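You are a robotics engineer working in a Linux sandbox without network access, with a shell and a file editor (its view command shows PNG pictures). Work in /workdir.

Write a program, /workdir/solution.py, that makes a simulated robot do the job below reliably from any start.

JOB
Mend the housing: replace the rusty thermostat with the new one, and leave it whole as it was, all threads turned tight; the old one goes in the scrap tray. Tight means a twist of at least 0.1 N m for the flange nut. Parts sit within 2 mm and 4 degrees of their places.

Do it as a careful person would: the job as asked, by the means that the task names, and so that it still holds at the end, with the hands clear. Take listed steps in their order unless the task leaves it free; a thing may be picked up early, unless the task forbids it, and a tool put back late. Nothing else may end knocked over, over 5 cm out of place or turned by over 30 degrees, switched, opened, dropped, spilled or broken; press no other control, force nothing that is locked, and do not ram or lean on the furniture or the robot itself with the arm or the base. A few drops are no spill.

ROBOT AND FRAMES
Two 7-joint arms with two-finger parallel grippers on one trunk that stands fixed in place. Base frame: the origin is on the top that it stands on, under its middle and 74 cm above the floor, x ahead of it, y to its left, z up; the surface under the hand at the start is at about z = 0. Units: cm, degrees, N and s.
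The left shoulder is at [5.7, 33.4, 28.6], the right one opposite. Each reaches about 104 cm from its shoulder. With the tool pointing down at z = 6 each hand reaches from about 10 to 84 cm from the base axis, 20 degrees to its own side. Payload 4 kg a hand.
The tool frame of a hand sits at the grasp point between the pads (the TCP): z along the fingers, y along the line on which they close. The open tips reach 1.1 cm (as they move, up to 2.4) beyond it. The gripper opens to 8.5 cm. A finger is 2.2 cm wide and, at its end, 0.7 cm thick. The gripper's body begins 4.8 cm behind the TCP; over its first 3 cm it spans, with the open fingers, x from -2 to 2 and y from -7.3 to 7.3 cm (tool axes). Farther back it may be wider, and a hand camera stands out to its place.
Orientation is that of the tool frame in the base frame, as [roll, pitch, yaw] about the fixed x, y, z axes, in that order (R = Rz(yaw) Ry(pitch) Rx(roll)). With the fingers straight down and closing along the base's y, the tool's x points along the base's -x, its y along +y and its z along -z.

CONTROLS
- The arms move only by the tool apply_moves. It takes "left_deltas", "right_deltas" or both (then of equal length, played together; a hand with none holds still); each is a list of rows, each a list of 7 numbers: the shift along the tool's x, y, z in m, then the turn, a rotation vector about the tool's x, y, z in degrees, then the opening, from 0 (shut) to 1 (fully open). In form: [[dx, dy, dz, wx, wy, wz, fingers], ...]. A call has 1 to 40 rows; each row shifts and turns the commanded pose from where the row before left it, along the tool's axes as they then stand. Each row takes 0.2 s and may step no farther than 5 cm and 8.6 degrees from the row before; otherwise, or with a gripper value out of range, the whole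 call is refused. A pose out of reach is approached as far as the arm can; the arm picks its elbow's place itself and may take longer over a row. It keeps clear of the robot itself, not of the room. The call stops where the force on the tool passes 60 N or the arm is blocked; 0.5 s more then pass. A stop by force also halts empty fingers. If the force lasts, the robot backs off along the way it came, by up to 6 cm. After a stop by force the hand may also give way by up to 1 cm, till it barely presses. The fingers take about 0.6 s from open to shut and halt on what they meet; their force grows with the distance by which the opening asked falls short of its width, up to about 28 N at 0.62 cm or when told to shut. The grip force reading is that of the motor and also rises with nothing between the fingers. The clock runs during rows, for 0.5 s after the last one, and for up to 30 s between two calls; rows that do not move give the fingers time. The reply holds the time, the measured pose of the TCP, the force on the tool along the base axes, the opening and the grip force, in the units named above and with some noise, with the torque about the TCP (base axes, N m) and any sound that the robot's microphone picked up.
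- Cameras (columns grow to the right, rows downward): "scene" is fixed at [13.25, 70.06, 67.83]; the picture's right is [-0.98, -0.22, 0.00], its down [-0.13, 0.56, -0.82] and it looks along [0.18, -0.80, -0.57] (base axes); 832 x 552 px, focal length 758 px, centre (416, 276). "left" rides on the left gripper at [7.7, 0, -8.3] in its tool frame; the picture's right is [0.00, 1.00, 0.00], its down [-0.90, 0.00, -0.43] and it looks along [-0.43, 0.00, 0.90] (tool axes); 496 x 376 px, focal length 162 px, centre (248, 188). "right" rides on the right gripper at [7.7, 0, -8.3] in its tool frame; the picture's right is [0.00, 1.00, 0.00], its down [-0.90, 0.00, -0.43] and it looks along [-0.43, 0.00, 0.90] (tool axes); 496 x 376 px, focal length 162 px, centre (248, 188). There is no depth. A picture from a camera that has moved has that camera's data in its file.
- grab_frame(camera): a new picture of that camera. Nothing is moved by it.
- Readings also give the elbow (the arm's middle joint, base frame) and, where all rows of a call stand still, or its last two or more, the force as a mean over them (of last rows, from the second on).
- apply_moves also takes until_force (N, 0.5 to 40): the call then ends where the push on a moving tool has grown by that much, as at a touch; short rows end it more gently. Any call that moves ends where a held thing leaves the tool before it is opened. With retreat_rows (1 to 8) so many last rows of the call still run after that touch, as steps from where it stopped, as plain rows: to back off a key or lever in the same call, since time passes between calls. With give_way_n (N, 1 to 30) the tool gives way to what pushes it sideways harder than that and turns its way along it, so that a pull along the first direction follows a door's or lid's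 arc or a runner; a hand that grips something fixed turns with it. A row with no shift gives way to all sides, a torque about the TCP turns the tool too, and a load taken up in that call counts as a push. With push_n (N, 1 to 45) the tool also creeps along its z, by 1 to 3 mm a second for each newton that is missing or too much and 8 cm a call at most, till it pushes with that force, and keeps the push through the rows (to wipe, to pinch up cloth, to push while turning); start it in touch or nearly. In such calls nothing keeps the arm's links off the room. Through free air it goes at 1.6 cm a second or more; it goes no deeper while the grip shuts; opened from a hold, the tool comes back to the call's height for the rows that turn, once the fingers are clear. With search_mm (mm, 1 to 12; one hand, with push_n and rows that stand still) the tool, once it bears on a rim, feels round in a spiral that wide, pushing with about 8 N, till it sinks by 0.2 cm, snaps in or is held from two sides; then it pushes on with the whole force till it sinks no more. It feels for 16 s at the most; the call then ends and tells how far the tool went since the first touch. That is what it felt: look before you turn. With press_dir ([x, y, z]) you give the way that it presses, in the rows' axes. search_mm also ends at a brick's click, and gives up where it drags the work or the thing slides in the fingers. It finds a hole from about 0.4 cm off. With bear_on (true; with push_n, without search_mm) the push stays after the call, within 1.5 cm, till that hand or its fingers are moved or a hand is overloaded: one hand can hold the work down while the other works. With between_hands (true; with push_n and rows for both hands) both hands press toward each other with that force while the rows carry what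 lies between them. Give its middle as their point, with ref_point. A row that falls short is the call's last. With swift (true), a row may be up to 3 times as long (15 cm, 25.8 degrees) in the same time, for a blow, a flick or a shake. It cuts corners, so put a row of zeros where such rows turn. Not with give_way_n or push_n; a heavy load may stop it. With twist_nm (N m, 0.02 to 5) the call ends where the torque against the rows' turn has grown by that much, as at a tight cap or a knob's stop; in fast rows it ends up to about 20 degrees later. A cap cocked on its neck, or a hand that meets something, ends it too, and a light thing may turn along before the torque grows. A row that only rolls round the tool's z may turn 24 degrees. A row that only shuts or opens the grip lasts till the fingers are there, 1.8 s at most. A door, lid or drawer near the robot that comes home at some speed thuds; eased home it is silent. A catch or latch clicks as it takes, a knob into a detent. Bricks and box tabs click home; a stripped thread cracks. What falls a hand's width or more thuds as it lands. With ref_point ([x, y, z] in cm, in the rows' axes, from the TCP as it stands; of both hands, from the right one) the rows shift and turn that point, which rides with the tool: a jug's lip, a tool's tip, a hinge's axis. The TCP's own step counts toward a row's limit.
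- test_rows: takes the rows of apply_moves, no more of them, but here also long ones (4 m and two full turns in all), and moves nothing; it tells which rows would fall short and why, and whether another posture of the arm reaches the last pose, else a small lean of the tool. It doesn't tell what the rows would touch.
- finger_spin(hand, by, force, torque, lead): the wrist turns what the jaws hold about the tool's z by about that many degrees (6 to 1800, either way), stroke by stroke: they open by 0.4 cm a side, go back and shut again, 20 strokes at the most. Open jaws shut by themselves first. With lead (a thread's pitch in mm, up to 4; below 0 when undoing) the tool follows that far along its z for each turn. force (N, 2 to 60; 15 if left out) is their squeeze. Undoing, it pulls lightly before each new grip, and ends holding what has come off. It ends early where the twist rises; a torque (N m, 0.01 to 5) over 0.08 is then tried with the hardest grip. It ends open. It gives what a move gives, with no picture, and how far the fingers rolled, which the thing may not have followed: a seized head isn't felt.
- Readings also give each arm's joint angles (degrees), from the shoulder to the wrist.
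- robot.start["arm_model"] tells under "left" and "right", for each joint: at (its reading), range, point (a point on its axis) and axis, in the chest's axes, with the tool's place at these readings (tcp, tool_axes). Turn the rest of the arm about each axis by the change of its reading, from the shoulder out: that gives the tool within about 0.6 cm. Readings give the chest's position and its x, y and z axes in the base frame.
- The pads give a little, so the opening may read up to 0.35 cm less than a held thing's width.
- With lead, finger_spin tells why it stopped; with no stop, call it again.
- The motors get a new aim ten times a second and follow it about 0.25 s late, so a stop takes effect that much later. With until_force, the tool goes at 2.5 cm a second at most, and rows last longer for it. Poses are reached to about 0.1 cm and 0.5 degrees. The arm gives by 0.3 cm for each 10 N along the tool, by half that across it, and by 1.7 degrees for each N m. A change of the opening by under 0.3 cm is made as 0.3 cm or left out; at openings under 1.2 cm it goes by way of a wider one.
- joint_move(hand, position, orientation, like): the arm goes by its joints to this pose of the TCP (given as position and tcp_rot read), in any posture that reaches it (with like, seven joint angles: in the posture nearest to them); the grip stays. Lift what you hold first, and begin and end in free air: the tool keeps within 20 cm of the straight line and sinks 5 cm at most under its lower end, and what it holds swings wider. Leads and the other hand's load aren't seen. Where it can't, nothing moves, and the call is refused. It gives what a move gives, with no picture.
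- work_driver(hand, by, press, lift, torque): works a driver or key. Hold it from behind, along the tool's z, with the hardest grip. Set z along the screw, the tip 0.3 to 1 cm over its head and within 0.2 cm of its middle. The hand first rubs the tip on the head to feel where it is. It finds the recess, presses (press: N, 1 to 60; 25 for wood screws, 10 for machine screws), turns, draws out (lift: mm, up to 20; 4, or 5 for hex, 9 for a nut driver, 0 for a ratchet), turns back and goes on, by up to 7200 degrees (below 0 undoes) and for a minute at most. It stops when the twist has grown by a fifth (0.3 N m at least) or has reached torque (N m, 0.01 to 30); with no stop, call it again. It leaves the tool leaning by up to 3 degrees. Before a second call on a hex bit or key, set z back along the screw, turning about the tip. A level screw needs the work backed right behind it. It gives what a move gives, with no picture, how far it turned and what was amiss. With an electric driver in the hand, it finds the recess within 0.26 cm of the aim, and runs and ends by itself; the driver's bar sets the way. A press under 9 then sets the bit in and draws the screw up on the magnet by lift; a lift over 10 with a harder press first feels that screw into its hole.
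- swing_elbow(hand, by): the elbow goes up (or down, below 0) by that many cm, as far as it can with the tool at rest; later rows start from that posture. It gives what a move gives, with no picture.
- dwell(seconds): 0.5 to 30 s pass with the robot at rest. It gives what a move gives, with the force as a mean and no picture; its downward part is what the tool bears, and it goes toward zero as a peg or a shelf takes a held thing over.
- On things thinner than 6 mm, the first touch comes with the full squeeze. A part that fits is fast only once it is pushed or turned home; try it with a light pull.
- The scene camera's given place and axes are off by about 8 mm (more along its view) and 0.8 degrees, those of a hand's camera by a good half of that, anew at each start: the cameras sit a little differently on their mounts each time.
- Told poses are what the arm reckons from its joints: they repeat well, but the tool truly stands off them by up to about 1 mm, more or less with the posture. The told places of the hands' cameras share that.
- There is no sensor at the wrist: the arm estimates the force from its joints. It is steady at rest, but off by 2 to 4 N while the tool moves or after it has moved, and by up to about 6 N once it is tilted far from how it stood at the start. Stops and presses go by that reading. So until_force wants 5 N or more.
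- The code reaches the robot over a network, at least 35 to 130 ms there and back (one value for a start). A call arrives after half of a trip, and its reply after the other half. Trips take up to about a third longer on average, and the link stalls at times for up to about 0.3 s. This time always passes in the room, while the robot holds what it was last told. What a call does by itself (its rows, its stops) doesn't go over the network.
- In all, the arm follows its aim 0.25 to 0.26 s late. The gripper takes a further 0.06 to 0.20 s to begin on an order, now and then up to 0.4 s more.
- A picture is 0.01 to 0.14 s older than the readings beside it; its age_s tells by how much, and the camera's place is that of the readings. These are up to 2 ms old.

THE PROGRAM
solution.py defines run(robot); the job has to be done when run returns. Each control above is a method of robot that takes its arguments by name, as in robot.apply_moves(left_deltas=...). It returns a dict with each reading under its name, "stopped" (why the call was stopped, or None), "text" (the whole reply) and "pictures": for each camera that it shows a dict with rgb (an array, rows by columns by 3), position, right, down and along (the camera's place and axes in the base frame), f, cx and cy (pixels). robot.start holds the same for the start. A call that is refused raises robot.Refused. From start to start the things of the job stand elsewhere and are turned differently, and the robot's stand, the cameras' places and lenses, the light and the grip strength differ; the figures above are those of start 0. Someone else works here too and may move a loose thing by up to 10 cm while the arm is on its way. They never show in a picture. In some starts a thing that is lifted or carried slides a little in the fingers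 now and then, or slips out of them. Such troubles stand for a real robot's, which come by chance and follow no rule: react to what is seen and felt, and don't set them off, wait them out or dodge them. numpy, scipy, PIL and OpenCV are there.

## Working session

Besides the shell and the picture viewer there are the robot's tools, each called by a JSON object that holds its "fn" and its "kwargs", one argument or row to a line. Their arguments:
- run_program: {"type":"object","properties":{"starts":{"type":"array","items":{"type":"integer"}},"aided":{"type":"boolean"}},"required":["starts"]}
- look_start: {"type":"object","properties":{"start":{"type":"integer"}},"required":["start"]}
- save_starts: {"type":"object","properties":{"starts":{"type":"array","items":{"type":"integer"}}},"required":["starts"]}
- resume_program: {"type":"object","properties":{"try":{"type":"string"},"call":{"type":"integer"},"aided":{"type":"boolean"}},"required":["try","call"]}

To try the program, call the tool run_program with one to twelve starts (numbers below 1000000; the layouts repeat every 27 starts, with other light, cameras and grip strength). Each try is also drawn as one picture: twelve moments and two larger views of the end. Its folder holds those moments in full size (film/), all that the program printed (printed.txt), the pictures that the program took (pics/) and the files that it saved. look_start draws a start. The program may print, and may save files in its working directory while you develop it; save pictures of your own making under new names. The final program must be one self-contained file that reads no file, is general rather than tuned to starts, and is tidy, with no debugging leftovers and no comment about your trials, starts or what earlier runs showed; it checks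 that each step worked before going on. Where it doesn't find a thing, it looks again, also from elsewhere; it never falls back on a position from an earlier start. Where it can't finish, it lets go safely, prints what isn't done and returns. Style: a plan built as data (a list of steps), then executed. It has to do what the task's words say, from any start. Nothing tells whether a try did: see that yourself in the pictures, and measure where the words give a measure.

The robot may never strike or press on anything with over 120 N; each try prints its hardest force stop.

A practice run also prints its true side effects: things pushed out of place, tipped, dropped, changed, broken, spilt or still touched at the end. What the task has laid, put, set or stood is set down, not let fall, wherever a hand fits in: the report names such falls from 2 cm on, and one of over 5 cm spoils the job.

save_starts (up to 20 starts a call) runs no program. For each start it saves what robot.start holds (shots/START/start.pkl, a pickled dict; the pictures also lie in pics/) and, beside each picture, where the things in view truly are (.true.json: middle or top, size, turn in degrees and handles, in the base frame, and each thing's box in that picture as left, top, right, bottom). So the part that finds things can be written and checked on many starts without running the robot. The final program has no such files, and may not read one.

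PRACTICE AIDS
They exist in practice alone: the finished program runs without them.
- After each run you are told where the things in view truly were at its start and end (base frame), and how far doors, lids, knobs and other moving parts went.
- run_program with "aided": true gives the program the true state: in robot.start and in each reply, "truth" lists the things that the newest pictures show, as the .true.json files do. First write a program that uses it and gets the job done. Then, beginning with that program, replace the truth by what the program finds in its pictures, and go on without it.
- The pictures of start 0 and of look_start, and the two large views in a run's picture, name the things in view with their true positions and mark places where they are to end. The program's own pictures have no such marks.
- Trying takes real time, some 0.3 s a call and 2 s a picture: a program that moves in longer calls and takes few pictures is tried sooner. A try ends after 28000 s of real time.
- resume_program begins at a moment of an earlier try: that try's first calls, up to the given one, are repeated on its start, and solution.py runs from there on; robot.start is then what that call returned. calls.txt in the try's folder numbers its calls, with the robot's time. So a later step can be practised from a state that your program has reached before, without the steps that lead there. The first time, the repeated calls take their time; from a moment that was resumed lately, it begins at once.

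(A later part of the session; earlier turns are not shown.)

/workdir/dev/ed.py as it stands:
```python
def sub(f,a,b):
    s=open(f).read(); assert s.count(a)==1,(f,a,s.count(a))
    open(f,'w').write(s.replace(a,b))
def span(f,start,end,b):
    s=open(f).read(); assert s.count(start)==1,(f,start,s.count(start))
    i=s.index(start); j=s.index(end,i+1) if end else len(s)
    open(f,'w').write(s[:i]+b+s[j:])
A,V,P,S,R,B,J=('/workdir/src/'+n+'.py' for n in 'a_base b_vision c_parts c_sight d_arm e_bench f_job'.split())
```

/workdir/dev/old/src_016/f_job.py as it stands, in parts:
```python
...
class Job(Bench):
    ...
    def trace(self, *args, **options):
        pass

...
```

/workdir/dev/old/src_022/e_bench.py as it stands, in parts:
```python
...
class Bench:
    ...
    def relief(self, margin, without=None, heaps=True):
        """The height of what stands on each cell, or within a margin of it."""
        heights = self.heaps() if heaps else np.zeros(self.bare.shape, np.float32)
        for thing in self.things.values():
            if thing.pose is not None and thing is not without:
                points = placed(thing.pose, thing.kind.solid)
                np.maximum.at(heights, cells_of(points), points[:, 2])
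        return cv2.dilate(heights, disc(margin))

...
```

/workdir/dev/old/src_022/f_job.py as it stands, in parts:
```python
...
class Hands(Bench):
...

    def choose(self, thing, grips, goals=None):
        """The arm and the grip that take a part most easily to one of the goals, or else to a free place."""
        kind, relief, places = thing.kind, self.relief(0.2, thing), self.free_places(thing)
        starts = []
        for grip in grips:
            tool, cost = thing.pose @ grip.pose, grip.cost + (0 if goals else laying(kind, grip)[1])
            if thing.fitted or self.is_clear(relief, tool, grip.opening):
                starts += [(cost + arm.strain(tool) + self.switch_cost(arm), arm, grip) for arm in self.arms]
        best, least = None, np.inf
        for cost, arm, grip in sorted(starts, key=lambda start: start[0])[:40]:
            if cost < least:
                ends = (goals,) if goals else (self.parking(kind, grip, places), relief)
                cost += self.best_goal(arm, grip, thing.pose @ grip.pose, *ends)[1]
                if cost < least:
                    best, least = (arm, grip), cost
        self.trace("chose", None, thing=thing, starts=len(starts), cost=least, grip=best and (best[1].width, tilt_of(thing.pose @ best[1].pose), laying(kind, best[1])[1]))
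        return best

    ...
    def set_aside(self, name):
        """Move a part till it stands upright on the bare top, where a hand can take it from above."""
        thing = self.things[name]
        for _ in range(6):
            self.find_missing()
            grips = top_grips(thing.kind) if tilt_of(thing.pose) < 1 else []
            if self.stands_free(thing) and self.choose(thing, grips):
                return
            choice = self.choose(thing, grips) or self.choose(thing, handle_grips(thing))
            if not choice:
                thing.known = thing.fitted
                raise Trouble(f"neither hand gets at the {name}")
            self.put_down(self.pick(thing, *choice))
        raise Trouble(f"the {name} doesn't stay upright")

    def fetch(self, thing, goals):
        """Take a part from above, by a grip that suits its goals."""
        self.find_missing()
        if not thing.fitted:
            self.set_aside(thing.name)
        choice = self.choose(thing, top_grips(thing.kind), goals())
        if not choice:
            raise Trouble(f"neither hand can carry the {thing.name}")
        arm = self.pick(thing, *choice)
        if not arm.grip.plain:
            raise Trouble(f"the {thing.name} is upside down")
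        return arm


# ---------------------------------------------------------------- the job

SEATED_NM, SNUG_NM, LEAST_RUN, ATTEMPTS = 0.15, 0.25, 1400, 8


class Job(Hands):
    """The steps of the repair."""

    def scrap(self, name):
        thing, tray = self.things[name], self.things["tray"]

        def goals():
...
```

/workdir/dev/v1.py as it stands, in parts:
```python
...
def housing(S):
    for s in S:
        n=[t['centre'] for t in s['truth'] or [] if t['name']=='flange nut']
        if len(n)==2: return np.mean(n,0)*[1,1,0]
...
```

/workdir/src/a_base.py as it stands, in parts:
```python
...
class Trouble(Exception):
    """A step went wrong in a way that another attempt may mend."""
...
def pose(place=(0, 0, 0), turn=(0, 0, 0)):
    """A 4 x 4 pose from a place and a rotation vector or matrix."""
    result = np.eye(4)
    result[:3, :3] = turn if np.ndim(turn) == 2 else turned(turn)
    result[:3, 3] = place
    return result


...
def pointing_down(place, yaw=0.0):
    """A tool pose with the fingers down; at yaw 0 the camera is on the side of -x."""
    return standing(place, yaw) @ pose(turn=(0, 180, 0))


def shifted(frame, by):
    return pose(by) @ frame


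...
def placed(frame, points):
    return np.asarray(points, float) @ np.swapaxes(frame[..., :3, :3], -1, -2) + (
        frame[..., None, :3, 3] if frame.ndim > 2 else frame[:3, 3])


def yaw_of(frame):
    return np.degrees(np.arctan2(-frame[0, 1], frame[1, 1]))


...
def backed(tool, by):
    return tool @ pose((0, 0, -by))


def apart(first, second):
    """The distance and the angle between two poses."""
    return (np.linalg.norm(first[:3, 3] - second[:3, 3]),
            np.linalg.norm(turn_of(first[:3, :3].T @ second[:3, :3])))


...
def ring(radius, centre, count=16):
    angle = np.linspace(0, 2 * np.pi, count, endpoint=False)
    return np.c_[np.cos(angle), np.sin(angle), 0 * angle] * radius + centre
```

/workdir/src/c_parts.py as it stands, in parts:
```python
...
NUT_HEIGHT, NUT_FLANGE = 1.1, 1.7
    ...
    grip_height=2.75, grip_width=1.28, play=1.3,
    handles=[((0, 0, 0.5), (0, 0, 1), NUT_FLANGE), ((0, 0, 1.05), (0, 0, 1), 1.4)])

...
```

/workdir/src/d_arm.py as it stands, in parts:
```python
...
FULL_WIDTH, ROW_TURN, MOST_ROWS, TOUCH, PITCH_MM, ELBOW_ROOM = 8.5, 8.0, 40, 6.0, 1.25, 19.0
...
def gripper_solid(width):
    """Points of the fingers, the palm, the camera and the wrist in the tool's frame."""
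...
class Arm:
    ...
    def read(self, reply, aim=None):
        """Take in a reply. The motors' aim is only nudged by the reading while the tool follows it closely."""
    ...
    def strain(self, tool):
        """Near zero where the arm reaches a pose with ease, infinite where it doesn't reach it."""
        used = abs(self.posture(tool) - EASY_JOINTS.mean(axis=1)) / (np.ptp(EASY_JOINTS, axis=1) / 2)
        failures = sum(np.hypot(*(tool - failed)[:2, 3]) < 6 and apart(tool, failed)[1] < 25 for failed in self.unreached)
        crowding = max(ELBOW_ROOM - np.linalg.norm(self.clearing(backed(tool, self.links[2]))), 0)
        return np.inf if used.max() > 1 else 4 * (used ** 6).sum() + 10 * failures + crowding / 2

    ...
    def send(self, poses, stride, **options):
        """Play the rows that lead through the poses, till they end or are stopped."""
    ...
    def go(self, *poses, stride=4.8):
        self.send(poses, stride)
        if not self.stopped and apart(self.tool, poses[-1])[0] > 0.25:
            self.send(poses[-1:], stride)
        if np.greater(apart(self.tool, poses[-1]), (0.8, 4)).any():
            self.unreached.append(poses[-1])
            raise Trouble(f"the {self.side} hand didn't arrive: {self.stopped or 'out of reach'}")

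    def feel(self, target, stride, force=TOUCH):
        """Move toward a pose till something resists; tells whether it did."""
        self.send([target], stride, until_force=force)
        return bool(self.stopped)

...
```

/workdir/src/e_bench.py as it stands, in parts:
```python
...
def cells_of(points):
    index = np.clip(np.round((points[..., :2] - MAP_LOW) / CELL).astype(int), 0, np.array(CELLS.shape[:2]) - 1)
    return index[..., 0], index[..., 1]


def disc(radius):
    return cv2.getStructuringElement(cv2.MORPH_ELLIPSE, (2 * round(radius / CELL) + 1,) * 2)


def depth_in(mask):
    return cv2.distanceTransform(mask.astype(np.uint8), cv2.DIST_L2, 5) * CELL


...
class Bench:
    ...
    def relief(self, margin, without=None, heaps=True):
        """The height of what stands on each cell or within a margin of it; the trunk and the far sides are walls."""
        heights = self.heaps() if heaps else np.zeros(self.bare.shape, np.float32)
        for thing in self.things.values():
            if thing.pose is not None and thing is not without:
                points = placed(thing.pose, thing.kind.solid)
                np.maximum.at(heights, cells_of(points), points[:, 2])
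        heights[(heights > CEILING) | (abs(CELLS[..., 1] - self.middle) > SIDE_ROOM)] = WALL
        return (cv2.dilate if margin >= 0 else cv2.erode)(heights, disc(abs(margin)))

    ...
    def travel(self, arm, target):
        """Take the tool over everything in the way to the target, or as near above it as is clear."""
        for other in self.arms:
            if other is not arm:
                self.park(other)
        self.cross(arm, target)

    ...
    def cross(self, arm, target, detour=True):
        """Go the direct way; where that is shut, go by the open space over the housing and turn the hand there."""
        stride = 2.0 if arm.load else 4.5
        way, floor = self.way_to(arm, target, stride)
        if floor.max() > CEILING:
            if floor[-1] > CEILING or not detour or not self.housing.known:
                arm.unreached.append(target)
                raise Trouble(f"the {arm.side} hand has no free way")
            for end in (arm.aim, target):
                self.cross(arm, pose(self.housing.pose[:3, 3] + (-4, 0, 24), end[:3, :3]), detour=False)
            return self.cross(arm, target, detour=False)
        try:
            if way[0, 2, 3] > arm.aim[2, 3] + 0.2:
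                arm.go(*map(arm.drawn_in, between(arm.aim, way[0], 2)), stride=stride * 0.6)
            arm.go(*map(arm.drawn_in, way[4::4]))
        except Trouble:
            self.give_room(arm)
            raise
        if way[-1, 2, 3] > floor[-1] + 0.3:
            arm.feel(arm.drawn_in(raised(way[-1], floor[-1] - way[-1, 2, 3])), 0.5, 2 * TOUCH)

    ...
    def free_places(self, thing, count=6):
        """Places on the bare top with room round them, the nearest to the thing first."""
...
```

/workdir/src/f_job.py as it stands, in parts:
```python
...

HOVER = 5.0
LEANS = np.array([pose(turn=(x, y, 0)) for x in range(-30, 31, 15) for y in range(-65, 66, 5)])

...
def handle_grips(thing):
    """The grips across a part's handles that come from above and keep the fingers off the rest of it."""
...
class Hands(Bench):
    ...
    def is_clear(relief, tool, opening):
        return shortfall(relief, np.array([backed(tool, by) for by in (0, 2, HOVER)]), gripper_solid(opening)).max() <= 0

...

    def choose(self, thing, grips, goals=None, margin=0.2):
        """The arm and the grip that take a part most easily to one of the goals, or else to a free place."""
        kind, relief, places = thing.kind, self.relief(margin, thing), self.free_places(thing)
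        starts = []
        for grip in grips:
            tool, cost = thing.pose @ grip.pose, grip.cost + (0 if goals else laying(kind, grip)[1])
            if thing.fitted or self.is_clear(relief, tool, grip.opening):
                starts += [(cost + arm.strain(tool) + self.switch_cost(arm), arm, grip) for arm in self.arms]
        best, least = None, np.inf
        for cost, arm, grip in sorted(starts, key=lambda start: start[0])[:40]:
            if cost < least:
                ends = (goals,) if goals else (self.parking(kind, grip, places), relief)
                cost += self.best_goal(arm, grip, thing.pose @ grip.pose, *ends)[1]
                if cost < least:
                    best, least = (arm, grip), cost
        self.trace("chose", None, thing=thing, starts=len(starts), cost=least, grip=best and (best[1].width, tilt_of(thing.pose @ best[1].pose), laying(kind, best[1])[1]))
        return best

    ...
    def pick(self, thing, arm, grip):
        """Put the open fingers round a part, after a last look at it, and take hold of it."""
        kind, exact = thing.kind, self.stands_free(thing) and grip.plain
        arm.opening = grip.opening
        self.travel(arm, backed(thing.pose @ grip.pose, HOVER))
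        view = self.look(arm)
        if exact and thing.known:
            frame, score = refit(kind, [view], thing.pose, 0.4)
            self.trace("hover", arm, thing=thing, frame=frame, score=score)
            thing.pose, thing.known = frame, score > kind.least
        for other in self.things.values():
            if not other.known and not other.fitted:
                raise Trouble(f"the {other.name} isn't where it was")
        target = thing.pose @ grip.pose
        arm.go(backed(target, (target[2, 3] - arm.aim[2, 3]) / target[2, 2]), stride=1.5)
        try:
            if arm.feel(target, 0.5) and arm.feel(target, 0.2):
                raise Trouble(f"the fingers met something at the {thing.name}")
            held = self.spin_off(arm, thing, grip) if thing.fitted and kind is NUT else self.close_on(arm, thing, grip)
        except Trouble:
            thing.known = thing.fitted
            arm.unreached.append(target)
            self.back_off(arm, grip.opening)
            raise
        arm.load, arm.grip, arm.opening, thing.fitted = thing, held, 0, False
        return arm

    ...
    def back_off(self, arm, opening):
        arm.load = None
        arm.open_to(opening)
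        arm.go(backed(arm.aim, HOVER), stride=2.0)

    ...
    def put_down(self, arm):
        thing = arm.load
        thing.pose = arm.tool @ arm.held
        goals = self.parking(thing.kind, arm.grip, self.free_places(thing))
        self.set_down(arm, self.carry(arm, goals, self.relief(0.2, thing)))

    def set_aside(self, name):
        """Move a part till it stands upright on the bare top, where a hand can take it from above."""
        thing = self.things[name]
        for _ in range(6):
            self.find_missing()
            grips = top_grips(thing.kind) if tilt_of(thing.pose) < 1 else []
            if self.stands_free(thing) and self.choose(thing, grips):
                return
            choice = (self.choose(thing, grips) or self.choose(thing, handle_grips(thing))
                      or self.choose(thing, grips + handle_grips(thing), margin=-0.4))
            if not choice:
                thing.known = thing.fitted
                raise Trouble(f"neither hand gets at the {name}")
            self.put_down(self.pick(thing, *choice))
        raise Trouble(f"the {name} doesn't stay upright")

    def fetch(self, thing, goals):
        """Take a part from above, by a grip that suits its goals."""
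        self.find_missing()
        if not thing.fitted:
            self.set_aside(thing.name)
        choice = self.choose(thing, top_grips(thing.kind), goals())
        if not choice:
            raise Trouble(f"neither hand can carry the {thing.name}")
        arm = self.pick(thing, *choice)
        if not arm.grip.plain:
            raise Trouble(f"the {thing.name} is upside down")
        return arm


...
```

View /workdir/runs/028_start42/film.png

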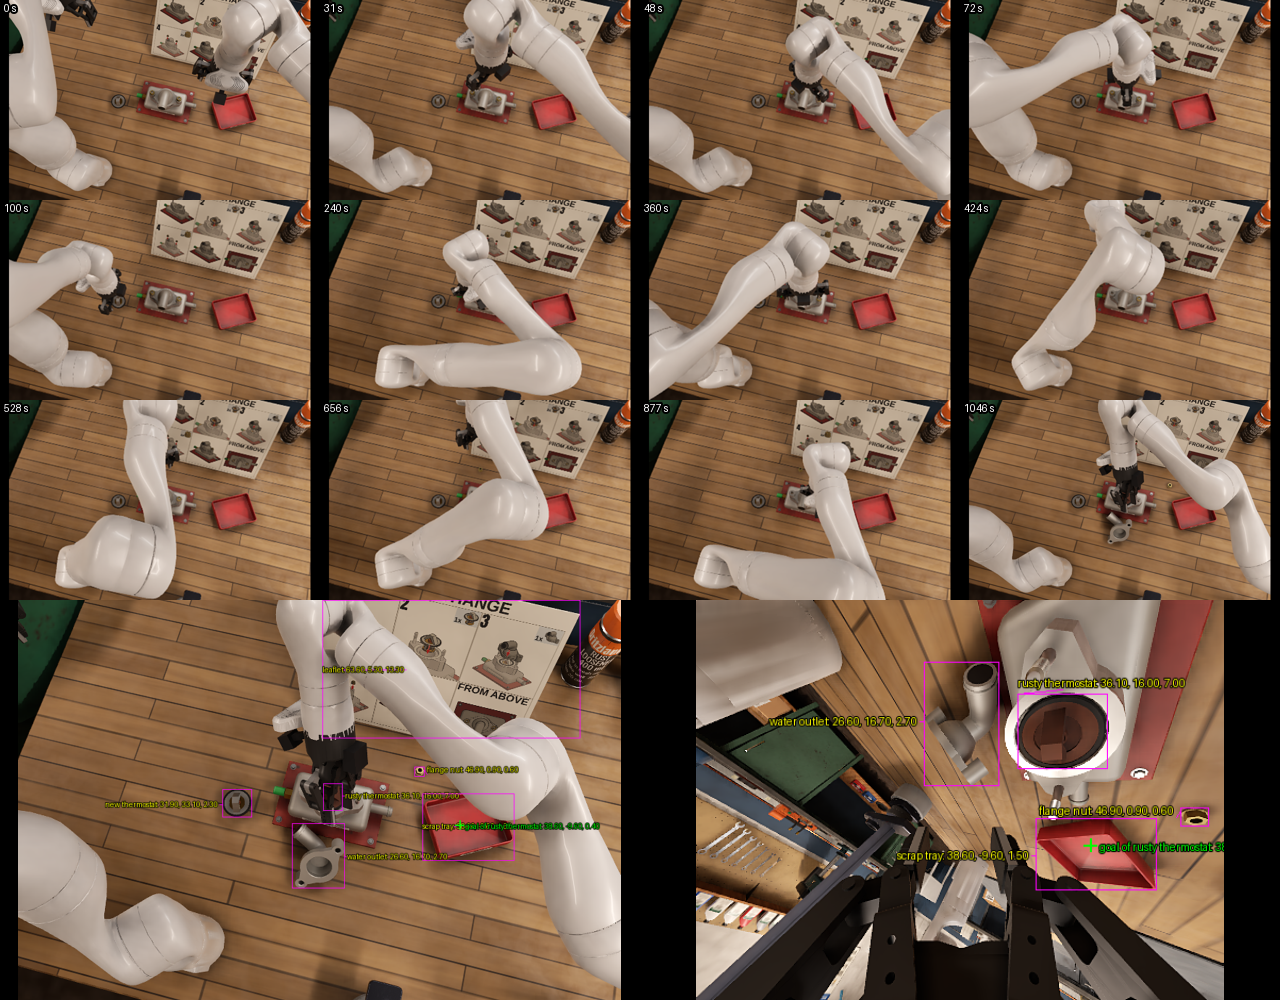

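```bash
cd /workdir && cat > /tmp/e8.py <<'EOF'
exec(open('/workdir/dev/ed.py').read())
sub(P,'''((0, 0, 1.05), (0, 0, 1), 1.4)])''','''((0, 0, 1.05), (0, 0, 1), 1.4),
             ((0, 0, 0.55), (1, 0, 0), NUT_HEIGHT)])''')
sub(B,'''self.cross(arm, pose(self.housing.pose[:3, 3] + (-4, 0, 24), end[:3, :3]), detour=False)''',
'''self.cross(arm, pointing_down(self.housing.pose[:3, 3] + (-4, 0, 24), yaw_of(end)), detour=False)''')
sub(J,'HOVER = 5.0\n','HOVER, DRAG = 5.0, 2.0\n')
span(J,'''            choice = (self.choose(thing, grips) or''','''    def fetch(''','''            choice = self.choose(thing, grips) or self.choose(thing, handle_grips(thing))
            if choice:
                self.put_down(self.pick(thing, *choice))
            else:
                self.drag_out(thing)
        raise Trouble(f"the {name} doesn't stay upright")

    def drag_out(self, thing):
        """Draw a part that no grip gets at toward the open, with the shut fingertips pressed on its top."""
        body, relief, options = placed(thing.pose, thing.kind.solid), self.relief(0.1, thing), []
        top = np.r_[placed(thing.pose, thing.kind.middle)[:2], body[:, 2].max()]
        room = depth_in(relief < body[:, 2].min() + 0.5)
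        shift = max(ring(DRAG, 0), key=lambda by: room[cells_of(np.linspace(top, top + by, 5))].sum())
        for yaw, lean, lead in product(range(0, 360, 15), range(-30, 31, 15), (0, 0.25, 0.4)):
            tool = pointing_down((0, 0, 0), yaw) @ pose(turn=(0, lean, 0))
            hand = placed(tool, gripper_solid(0))
            tool = shifted(tool, top + lead * shift - hand[hand[:, 2] < hand[:, 2].min() + 0.1].mean(axis=0))
            if self.is_clear(relief, tool, 0) and self.is_clear(relief, shifted(tool, shift), 0):
                options += [(arm.strain(tool) + abs(lean) * (0.1 + lead) + lead, arm, tool) for arm in self.arms]
        cost, arm, tool = min(options, key=lambda option: option[0], default=(np.inf, None, None))
        thing.known = thing.fitted
        self.trace("drag", arm, thing=thing, cost=cost, shift=shift, options=len(options))
        if cost == np.inf or thing.fitted:
            raise Trouble(f"neither hand gets at the {thing.name}")
        arm.opening = 0
        self.travel(arm, backed(tool, HOVER))
        arm.go(at_height(tool, arm.aim), stride=1.5)
        if arm.feel(backed(tool, -0.6), 0.3):
            arm.send([shifted(arm.aim, shift)], 0.2, push_n=TOUCH)
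        self.back_off(arm, 0)

''')
sub(J,'''        arm.go(backed(target, (target[2, 3] - arm.aim[2, 3]) / target[2, 2]), stride=1.5)
''','''        arm.go(at_height(target, arm.aim), stride=1.5)
''')
sub(A,'''def apart(first, second):''','''def at_height(tool, other):
    """The tool's pose, backed off along its own axis till it is level with the other pose."""
    return backed(tool, (tool[2, 3] - other[2, 3]) / tool[2, 2])


def apart(first, second):''')
sub(J,'''    def choose(self, thing, grips, goals=None, margin=0.2):''','''    def choose(self, thing, grips, goals=None):''')
sub(J,'''self.relief(margin, thing), self.free_places(thing)''','''self.relief(0.2, thing), self.free_places(thing)''')
sub(B,'''        return (cv2.dilate if margin >= 0 else cv2.erode)(heights, disc(abs(margin)))''','''        return cv2.dilate(heights, disc(margin))''')
EOF
python3 /tmp/e8.py; cat dev/x5.py | head -30; for r in 43:208 44:182 45:376; do grep -c . runs/028_start${r%:*}/calls.txt; grep -E "^ *${r#*:}\b" runs/028_start${r%:*}/calls.txt | cut -c1-150; grep "#${r#*:} " runs/028_start${r%:*}/log.txt | grep pic; done
```

```text
def run(robot):
    np.set_printoptions(precision=1, suppress=True)
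    arm = Arm(robot, "right")
    print(arm.tool[:3, 3], arm.joints, robot.start["left_joint angles"], robot.start["left_elbow"], robot.start["right_elbow"], arm.links)
    def rows(target):
        steps = [arm.aim] + between(arm.aim, target, 10)
        ch = np.linalg.inv(steps[:-1]) @ steps[1:]
        return np.c_[ch[:, :3, 3] / 100, turn_of(ch[:, :3, :3]), [1] * 10].tolist()
    for by in ((0, 0, 5), (5, 0, 5), (5, -5, 0), (0, 0, -3)):
        print(by, robot.test_rows(right_deltas=rows(shifted(arm.aim, by)))["text"][:330])
    try:
        arm.straighten(arm.facing(arm.tool[:3, 3] + (8, -4, 12)))
        print("joint", arm.tool[:3, 3], arm.joints, arm.stopped)
    except Trouble as t:
        print(t)
458
208 516.3 s grab_frame
  516.3 #208    pic 69
437
182 497.5 s grab_frame
  497.4 #182    pic 63
658
376 798.0 s grab_frame
  797.9 #376    pic 104
```

```bash
cd /workdir && ls dev src runs | head -120 && wc -l src/*.py && cat dev/build.sh
```

```text
dev:
a1.py
a10.py
a11.py
a12.py
a13.py
a14.py
a15.py
a16.py
a17.py
a18.py
a2.py
a3.py
a4.py
a5.py
a6.py
a7.py
a8.py
a9.py
build.sh
dry.py
e1.py
e10.py
e11.py
e2.py
e3.py
e4.py
e5.py
e6.py
e7.py
e8.py
e9.py
ed.py
fake.py
geo.py
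harness.py
lab.py
leaf.pkl
lg.sh
lib0.py
lib1.py
m_scene_0.png
m_scene_1.png
m_scene_2.png
mont.py
old
out
s1.png
s2.png
sheet.py
show0.py
sum.sh
t1.py
t1a.py
t1b.py
t2.py
t3.py
v0.py
v1.py
v53.png
v62.png
v76.png
x1.py
x2.py
x3.py
x4.py
x5.py

runs:
002_start1
004_start0
005_start0
006_start0
007_start0
008_start0
009_start0
010_start0
011_start0
012_start0
013_start0
014_start1
014_start10
014_start13
014_start16
014_start18
014_start2
014_start21
014_start26
014_start3
014_start6
014_start7
014_start9
015_start0
016_start0
016_start22
016_start3
016_start9
017_start0
017_start10
017_start20
018_start27
018_start28
018_start29
018_start30
018_start31
018_start32
018_start33
018_start34
018_start35
018_start36
018_start37
018_start38
019_start39
019_start40
019_start41
019_start42
019_start43
019_start44
019_start45
019_start46
  101 src/a_base.py
  196 src/b_vision.py
  180 src/c_parts.py
  158 src/c_sight.py
  168 src/d_arm.py
  318 src/e_bench.py
  432 src/f_job.py
 1553 total
#!/bin/bash
cd /workdir; cat src/*.py "$@" > solution.py; python3 -c "import ast;ast.parse(open('solution.py').read())" && wc -l solution.py
```

```bash
cd /workdir && cat src/a_base.py src/b_vision.py
```

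```text
"""Change the thermostat of a coolant housing. Lengths are in cm, angles in degrees."""

from contextlib import suppress
from dataclasses import dataclass, field, replace
from functools import lru_cache, partial
from itertools import product

import cv2
import numpy as np
from scipy.ndimage import maximum_filter1d
from scipy.optimize import least_squares
from scipy.spatial import ConvexHull, cKDTree
from scipy.spatial.transform import Rotation


class Trouble(Exception):
    """A step went wrong in a way that another attempt may mend."""


# ---------------------------------------------------------------- geometry

def wrap(angle, period=360.0):
    return (angle + period / 2) % period - period / 2


def turned(vector):
    return cv2.Rodrigues(np.radians(np.asarray(vector, float)))[0]


def turn_of(rotation):
    return Rotation.from_matrix(rotation).as_rotvec(degrees=True)


def pose(place=(0, 0, 0), turn=(0, 0, 0)):
    """A 4 x 4 pose from a place and a rotation vector or matrix."""
    result = np.eye(4)
    result[:3, :3] = turn if np.ndim(turn) == 2 else turned(turn)
    result[:3, 3] = place
    return result


def standing(place, yaw=0.0):
    return pose(place, (0, 0, yaw))


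def pointing_down(place, yaw=0.0):
    """A tool pose with the fingers down; at yaw 0 the camera is on the side of -x."""
    return standing(place, yaw) @ pose(turn=(0, 180, 0))


def shifted(frame, by):
    return pose(by) @ frame


def raised(frame, by):
    return shifted(frame, (0, 0, by))


def placed(frame, points):
    return np.asarray(points, float) @ np.swapaxes(frame[..., :3, :3], -1, -2) + (
        frame[..., None, :3, 3] if frame.ndim > 2 else frame[:3, 3])


def yaw_of(frame):
    return np.degrees(np.arctan2(-frame[0, 1], frame[1, 1]))


def tilt_of(frame):
    return np.degrees(np.arccos(np.clip(frame[..., 2, 2], -1, 1)))


def aligned(axis):
    """A rotation matrix that takes z to this axis."""
    return Rotation.align_vectors([axis], [(0, 0, 1)])[0].as_matrix()


def backed(tool, by):
    return tool @ pose((0, 0, -by))


def at_height(tool, other):
    """The tool's pose, backed off along its own axis till it is level with the other pose."""
    return backed(tool, (tool[2, 3] - other[2, 3]) / tool[2, 2])


def apart(first, second):
    """The distance and the angle between two poses."""
    return (np.linalg.norm(first[:3, 3] - second[:3, 3]),
            np.linalg.norm(turn_of(first[:3, :3].T @ second[:3, :3])))


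def between(start, end, count):
    """Evenly spaced poses after `start`, up to `end`."""
    shift, turn = end[:3, 3] - start[:3, 3], turn_of(start[:3, :3].T @ end[:3, :3])
    return [pose(start[:3, 3] + share * shift, start[:3, :3] @ turned(share * turn))
            for share in np.linspace(0, 1, count + 1)[1:]]


def ring(radius, centre, count=16):
    angle = np.linspace(0, 2 * np.pi, count, endpoint=False)
    return np.c_[np.cos(angle), np.sin(angle), 0 * angle] * radius + centre


# ---------------------------------------------------------------- pictures

def ramp(values, zero, one):
    return np.clip((values - zero) / (one - zero), 0, 1)


class View:
    """A picture of a hand camera, in channels that are zero on the bare wooden top."""

    def __init__(self, picture, tool, width, mount):
        axes = np.array([picture["right"], picture["down"], picture["along"]]).T
        self.told = pose(picture["position"], Rotation.from_matrix(axes).as_matrix())
        self.focal = picture["f"]
        self.centre = np.array([picture["cx"], picture["cy"]]) - 0.5
        self.tool, self.width = tool, width
        rgb = np.asarray(picture["rgb"], np.float32)
        logs = np.log(cv2.GaussianBlur(rgb, (0, 0), 0.7) + 8)
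        red, yellow = logs[..., 0] - logs[..., 1], logs[..., 1] - logs[..., 2]
        light = np.log(rgb.mean(axis=2) + 8)
        wood = (abs(red - 0.27) < 0.14) & (abs(yellow - 0.36) < 0.14) & (light > 3.9)
        if not wood.any():
            wood[:] = True
        red, yellow, light = (c - np.median(c[wood]) for c in (red, yellow, light))
        foreign = ramp(np.hypot(red, yellow), 0.07, 0.2)
        rust = ramp(np.hypot(red - 0.18, yellow + 0.14), 0.15, 0.08) * ramp(light, -0.1, -0.3)
        self.channels = {
            "redness": red, "yellowness": yellow, "light": light,
            "foreign": foreign, "wood": 1 - foreign,
            "red": ramp(red - yellow, 0.15, 0.4) * ramp(red, 0.0, 0.1),
            "green": ramp(-red, 0.35, 0.6),
            "grey": ramp(np.hypot(red + 0.18, yellow + 0.24), 0.24, 0.1),
            "black": ramp(light, -0.7, -1.3), "rust": rust,
            "rubber": ramp(light, -0.6, -0.9) * foreign * ramp(red, 0.05, -0.05),
            "brass": ramp(yellow - red, 0.08, 0.22) * ramp(red, -0.4, -0.3)}
        self.remount(mount)
        self.channels["seen"] = self.outside_fingers(light.shape)

    def remount(self, mount):
        self.camera = self.told @ pose(mount[:3], mount[3:])

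    def depth(self, points):
        return (points - self.camera[:3, 3]) @ self.camera[:3, 2]

    def pixels(self, points):
        local = (points - self.camera[:3, 3]) @ self.camera[:3, :3]
        return local[..., :2] / np.maximum(local[..., 2:], 0.5) * self.focal + self.centre

    def outline(self, corners):
        """The pixels of the corners of a convex body, cut off where it passes the camera."""
        depth = self.depth(corners) - 1
        front, back = depth > 0, depth <= 0
        share = depth[front, None] / (depth[front, None] - depth[back])
        cuts = corners[front, None] + share[..., None] * (corners[back] - corners[front, None])
        return self.pixels(np.r_[corners[front], cuts.reshape(-1, 3)])

    def outside_fingers(self, shape):
        pad, tip = self.width / 2, fingertip(self.width) - 0.2
        outline = [(0, -4.8), (0.73 * pad - 0.1, -4.2), (0.73 * pad - 0.1, 0.75 * tip - 2), (pad - 0.15, tip),
                   (pad + 0.8, tip), (pad + 0.8, tip - 0.8), (pad + 1.4, tip - 0.9), (pad + 1.45, tip - 3.6),
                   (pad + 3.3, tip - 4.1), (6.2 + 0.3 * pad, -6), (9, -8.2), (0, -8.2)]
        seen = np.ones(shape, np.float32)
        for side in (1, -1):
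            corners = self.pixels(placed(self.tool, [(1.1, side * y, z) for y, z in outline]))
            cv2.fillPoly(seen, [np.round(corners).astype(np.int32)], 0)
        return seen

    def sample(self, points, *names):
        """The named channels at an array (rows, columns, 3) of points."""
        at = self.pixels(points).astype(np.float32)
        return [cv2.remap(self.channels[name], at, None, cv2.INTER_LINEAR) for name in names]


@dataclass
class Edge:
    """A line on a part across which a channel falls by about `step` along the normals."""
    channel: str
    step: float
    points: np.ndarray
    normals: np.ndarray
    reach: float = 0.15
    weight: float = 1.0
    signed: bool = True

    def shown(self, views, poses, slack):
        across = self.normals * np.clip(slack, min(0.15, self.reach), self.reach)
        points = placed(poses, np.r_[self.points - across, self.points + across])
        total, share = 0.0, 0.0
        for view in views:
            (inner, outer), (seen_in, seen_out) = (
                np.hsplit(values, 2) for values in view.sample(points, self.channel, "seen"))
            seen = seen_in * seen_out
            fall = (np.tanh((inner - outer) / self.step) * seen).mean(axis=1)
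            total += fall if self.signed else abs(fall)
            share += 0.85 * seen.mean(axis=1) + 0.15
        return total / share


@dataclass
class Patch:
    """Points of a part that show one colour in all views, or, if they can be hidden, in some."""
    channel: str
    points: np.ndarray
    weight: float = 1.0
    hideable: bool = False

    def shown(self, views, poses, slack):
        points = placed(poses, self.points)
        values, seen = np.swapaxes([view.sample(points, self.channel, "seen") for view in views], 0, 1)
        if self.hideable:
            return (values * seen).max(axis=0).mean(axis=1)
        return ((values * seen).sum(axis=0) / (0.9 * seen + 0.1).sum(axis=0)).mean(axis=1)


def round_edge(channel, step, radius, centre, count=24, **options):
    return Edge(channel, step, ring(radius, centre, count), ring(1, 0, count), **options)


def straight_edge(channel, step, start, end, normal, count=6, **options):
    points = np.linspace(start, end, 2 * count + 1)[1::2]
    return Edge(channel, step, points, np.tile(np.array(normal, float), (count, 1)), **options)


def border(low, high, z, count=5):
    """Points along the sides of a level rectangle."""
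    corners = [(low[0], low[1], z), (high[0], low[1], z), (high[0], high[1], z), (low[0], high[1], z)]
    return np.concatenate([np.linspace(corners[i - 1], corners[i], count, endpoint=False) for i in range(4)])


def agreement(looks, views, poses, slack=0.0):
    """How well these edges and patches show in the views, up to 1, for each pose of an array."""
    total = sum(look.weight * look.shown(views, poses, slack) for look in looks)
    return total / sum(look.weight for look in looks)


def varied(frame, changes, pivot):
    """The pose with each change: a shift, and a turn about the pivot that it carries, both in base axes."""
    poses = np.tile(frame @ pose(pivot), (len(changes), 1, 1))
    poses[:, :3, 3] += changes[:, :3]
    poses[:, :3, :3] = Rotation.from_rotvec(changes[:, 3:], degrees=True).as_matrix() @ frame[:3, :3]
    return poses @ pose(np.negative(pivot))


def best_of(scored):
    return max(scored, key=lambda item: item[-1])


def climb(score, frame, spread, rounds=14, count=160, pivot=(0, 0, 0)):
    """The best pose near `frame` and its score, by drawing poses from an ever narrower cloud."""
    random = np.random.default_rng(0)
    spread = np.array(spread, float)
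    mean, cover = np.zeros(6), np.eye(6)
    for _ in range(rounds):
        draws = random.multivariate_normal(mean, cover, count, method="eigh")
        slack = 1.5 * (spread * np.sqrt(cover.diagonal()))[:3].max()
        best = draws[np.argsort(-score(varied(frame, draws * spread, pivot), slack))[:max(count // 10, 10)]]
        mean, cover = best.mean(axis=0), 0.2 * cover + 0.8 * (best - mean).T @ (best - mean) / len(best)
    found = varied(frame, (mean * spread)[None], pivot)
    return found[0], score(found, 0.0)[0]


def fit(looks, views, frame, spread):
    """The pose near `frame` where the looks show best, and its score."""
    score = partial(agreement, looks, views)
    return best_of(climb(score, frame, np.multiply(spread, scale)) for scale in (1, 0.25))


def search(looks, views, places, yaws, spacing):
    """The best upright pose among the given places and yaws, and its score."""
    places = places.reshape(-1, 3)
    poses = np.tile([standing((0, 0, 0), yaw) for yaw in yaws], (len(places), 1, 1))
    poses[:, :3, 3] = np.repeat(places, len(yaws), axis=0)
    scores = np.concatenate([agreement(looks, views, poses[at:at + 8000], spacing)
                             for at in range(0, len(poses), 8000)])
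    spread = (spacing / 2, spacing / 2, 0, 0, 0, (yaws[1] - yaws[0]) / 2)
    found = []
    for _ in range(4):
        best = poses[scores.argmax()]
        found.append(fit(looks, views, best, spread))
        scores[np.linalg.norm(poses[:, :3, 3] - best[:3, 3], axis=1) < 3 * spacing] = -1
    return best_of(found)


def lattice(low, high, spacing, z=0.0):
    x, y = np.meshgrid(*(np.arange(a, b + spacing / 2, spacing) for a, b in zip(low, high)), indexing="ij")
    return np.dstack([x, y, np.full(x.shape, z)])


def around(place, reach, spacing):
    return lattice(place[:2] - reach, place[:2] + reach, spacing, place[2])


def fingertip(width):
    """How far the fingertips reach beyond the TCP at this opening."""
    return 2.45 - 1.4 * (max(width, 0) / 8.5) ** 2.3
```

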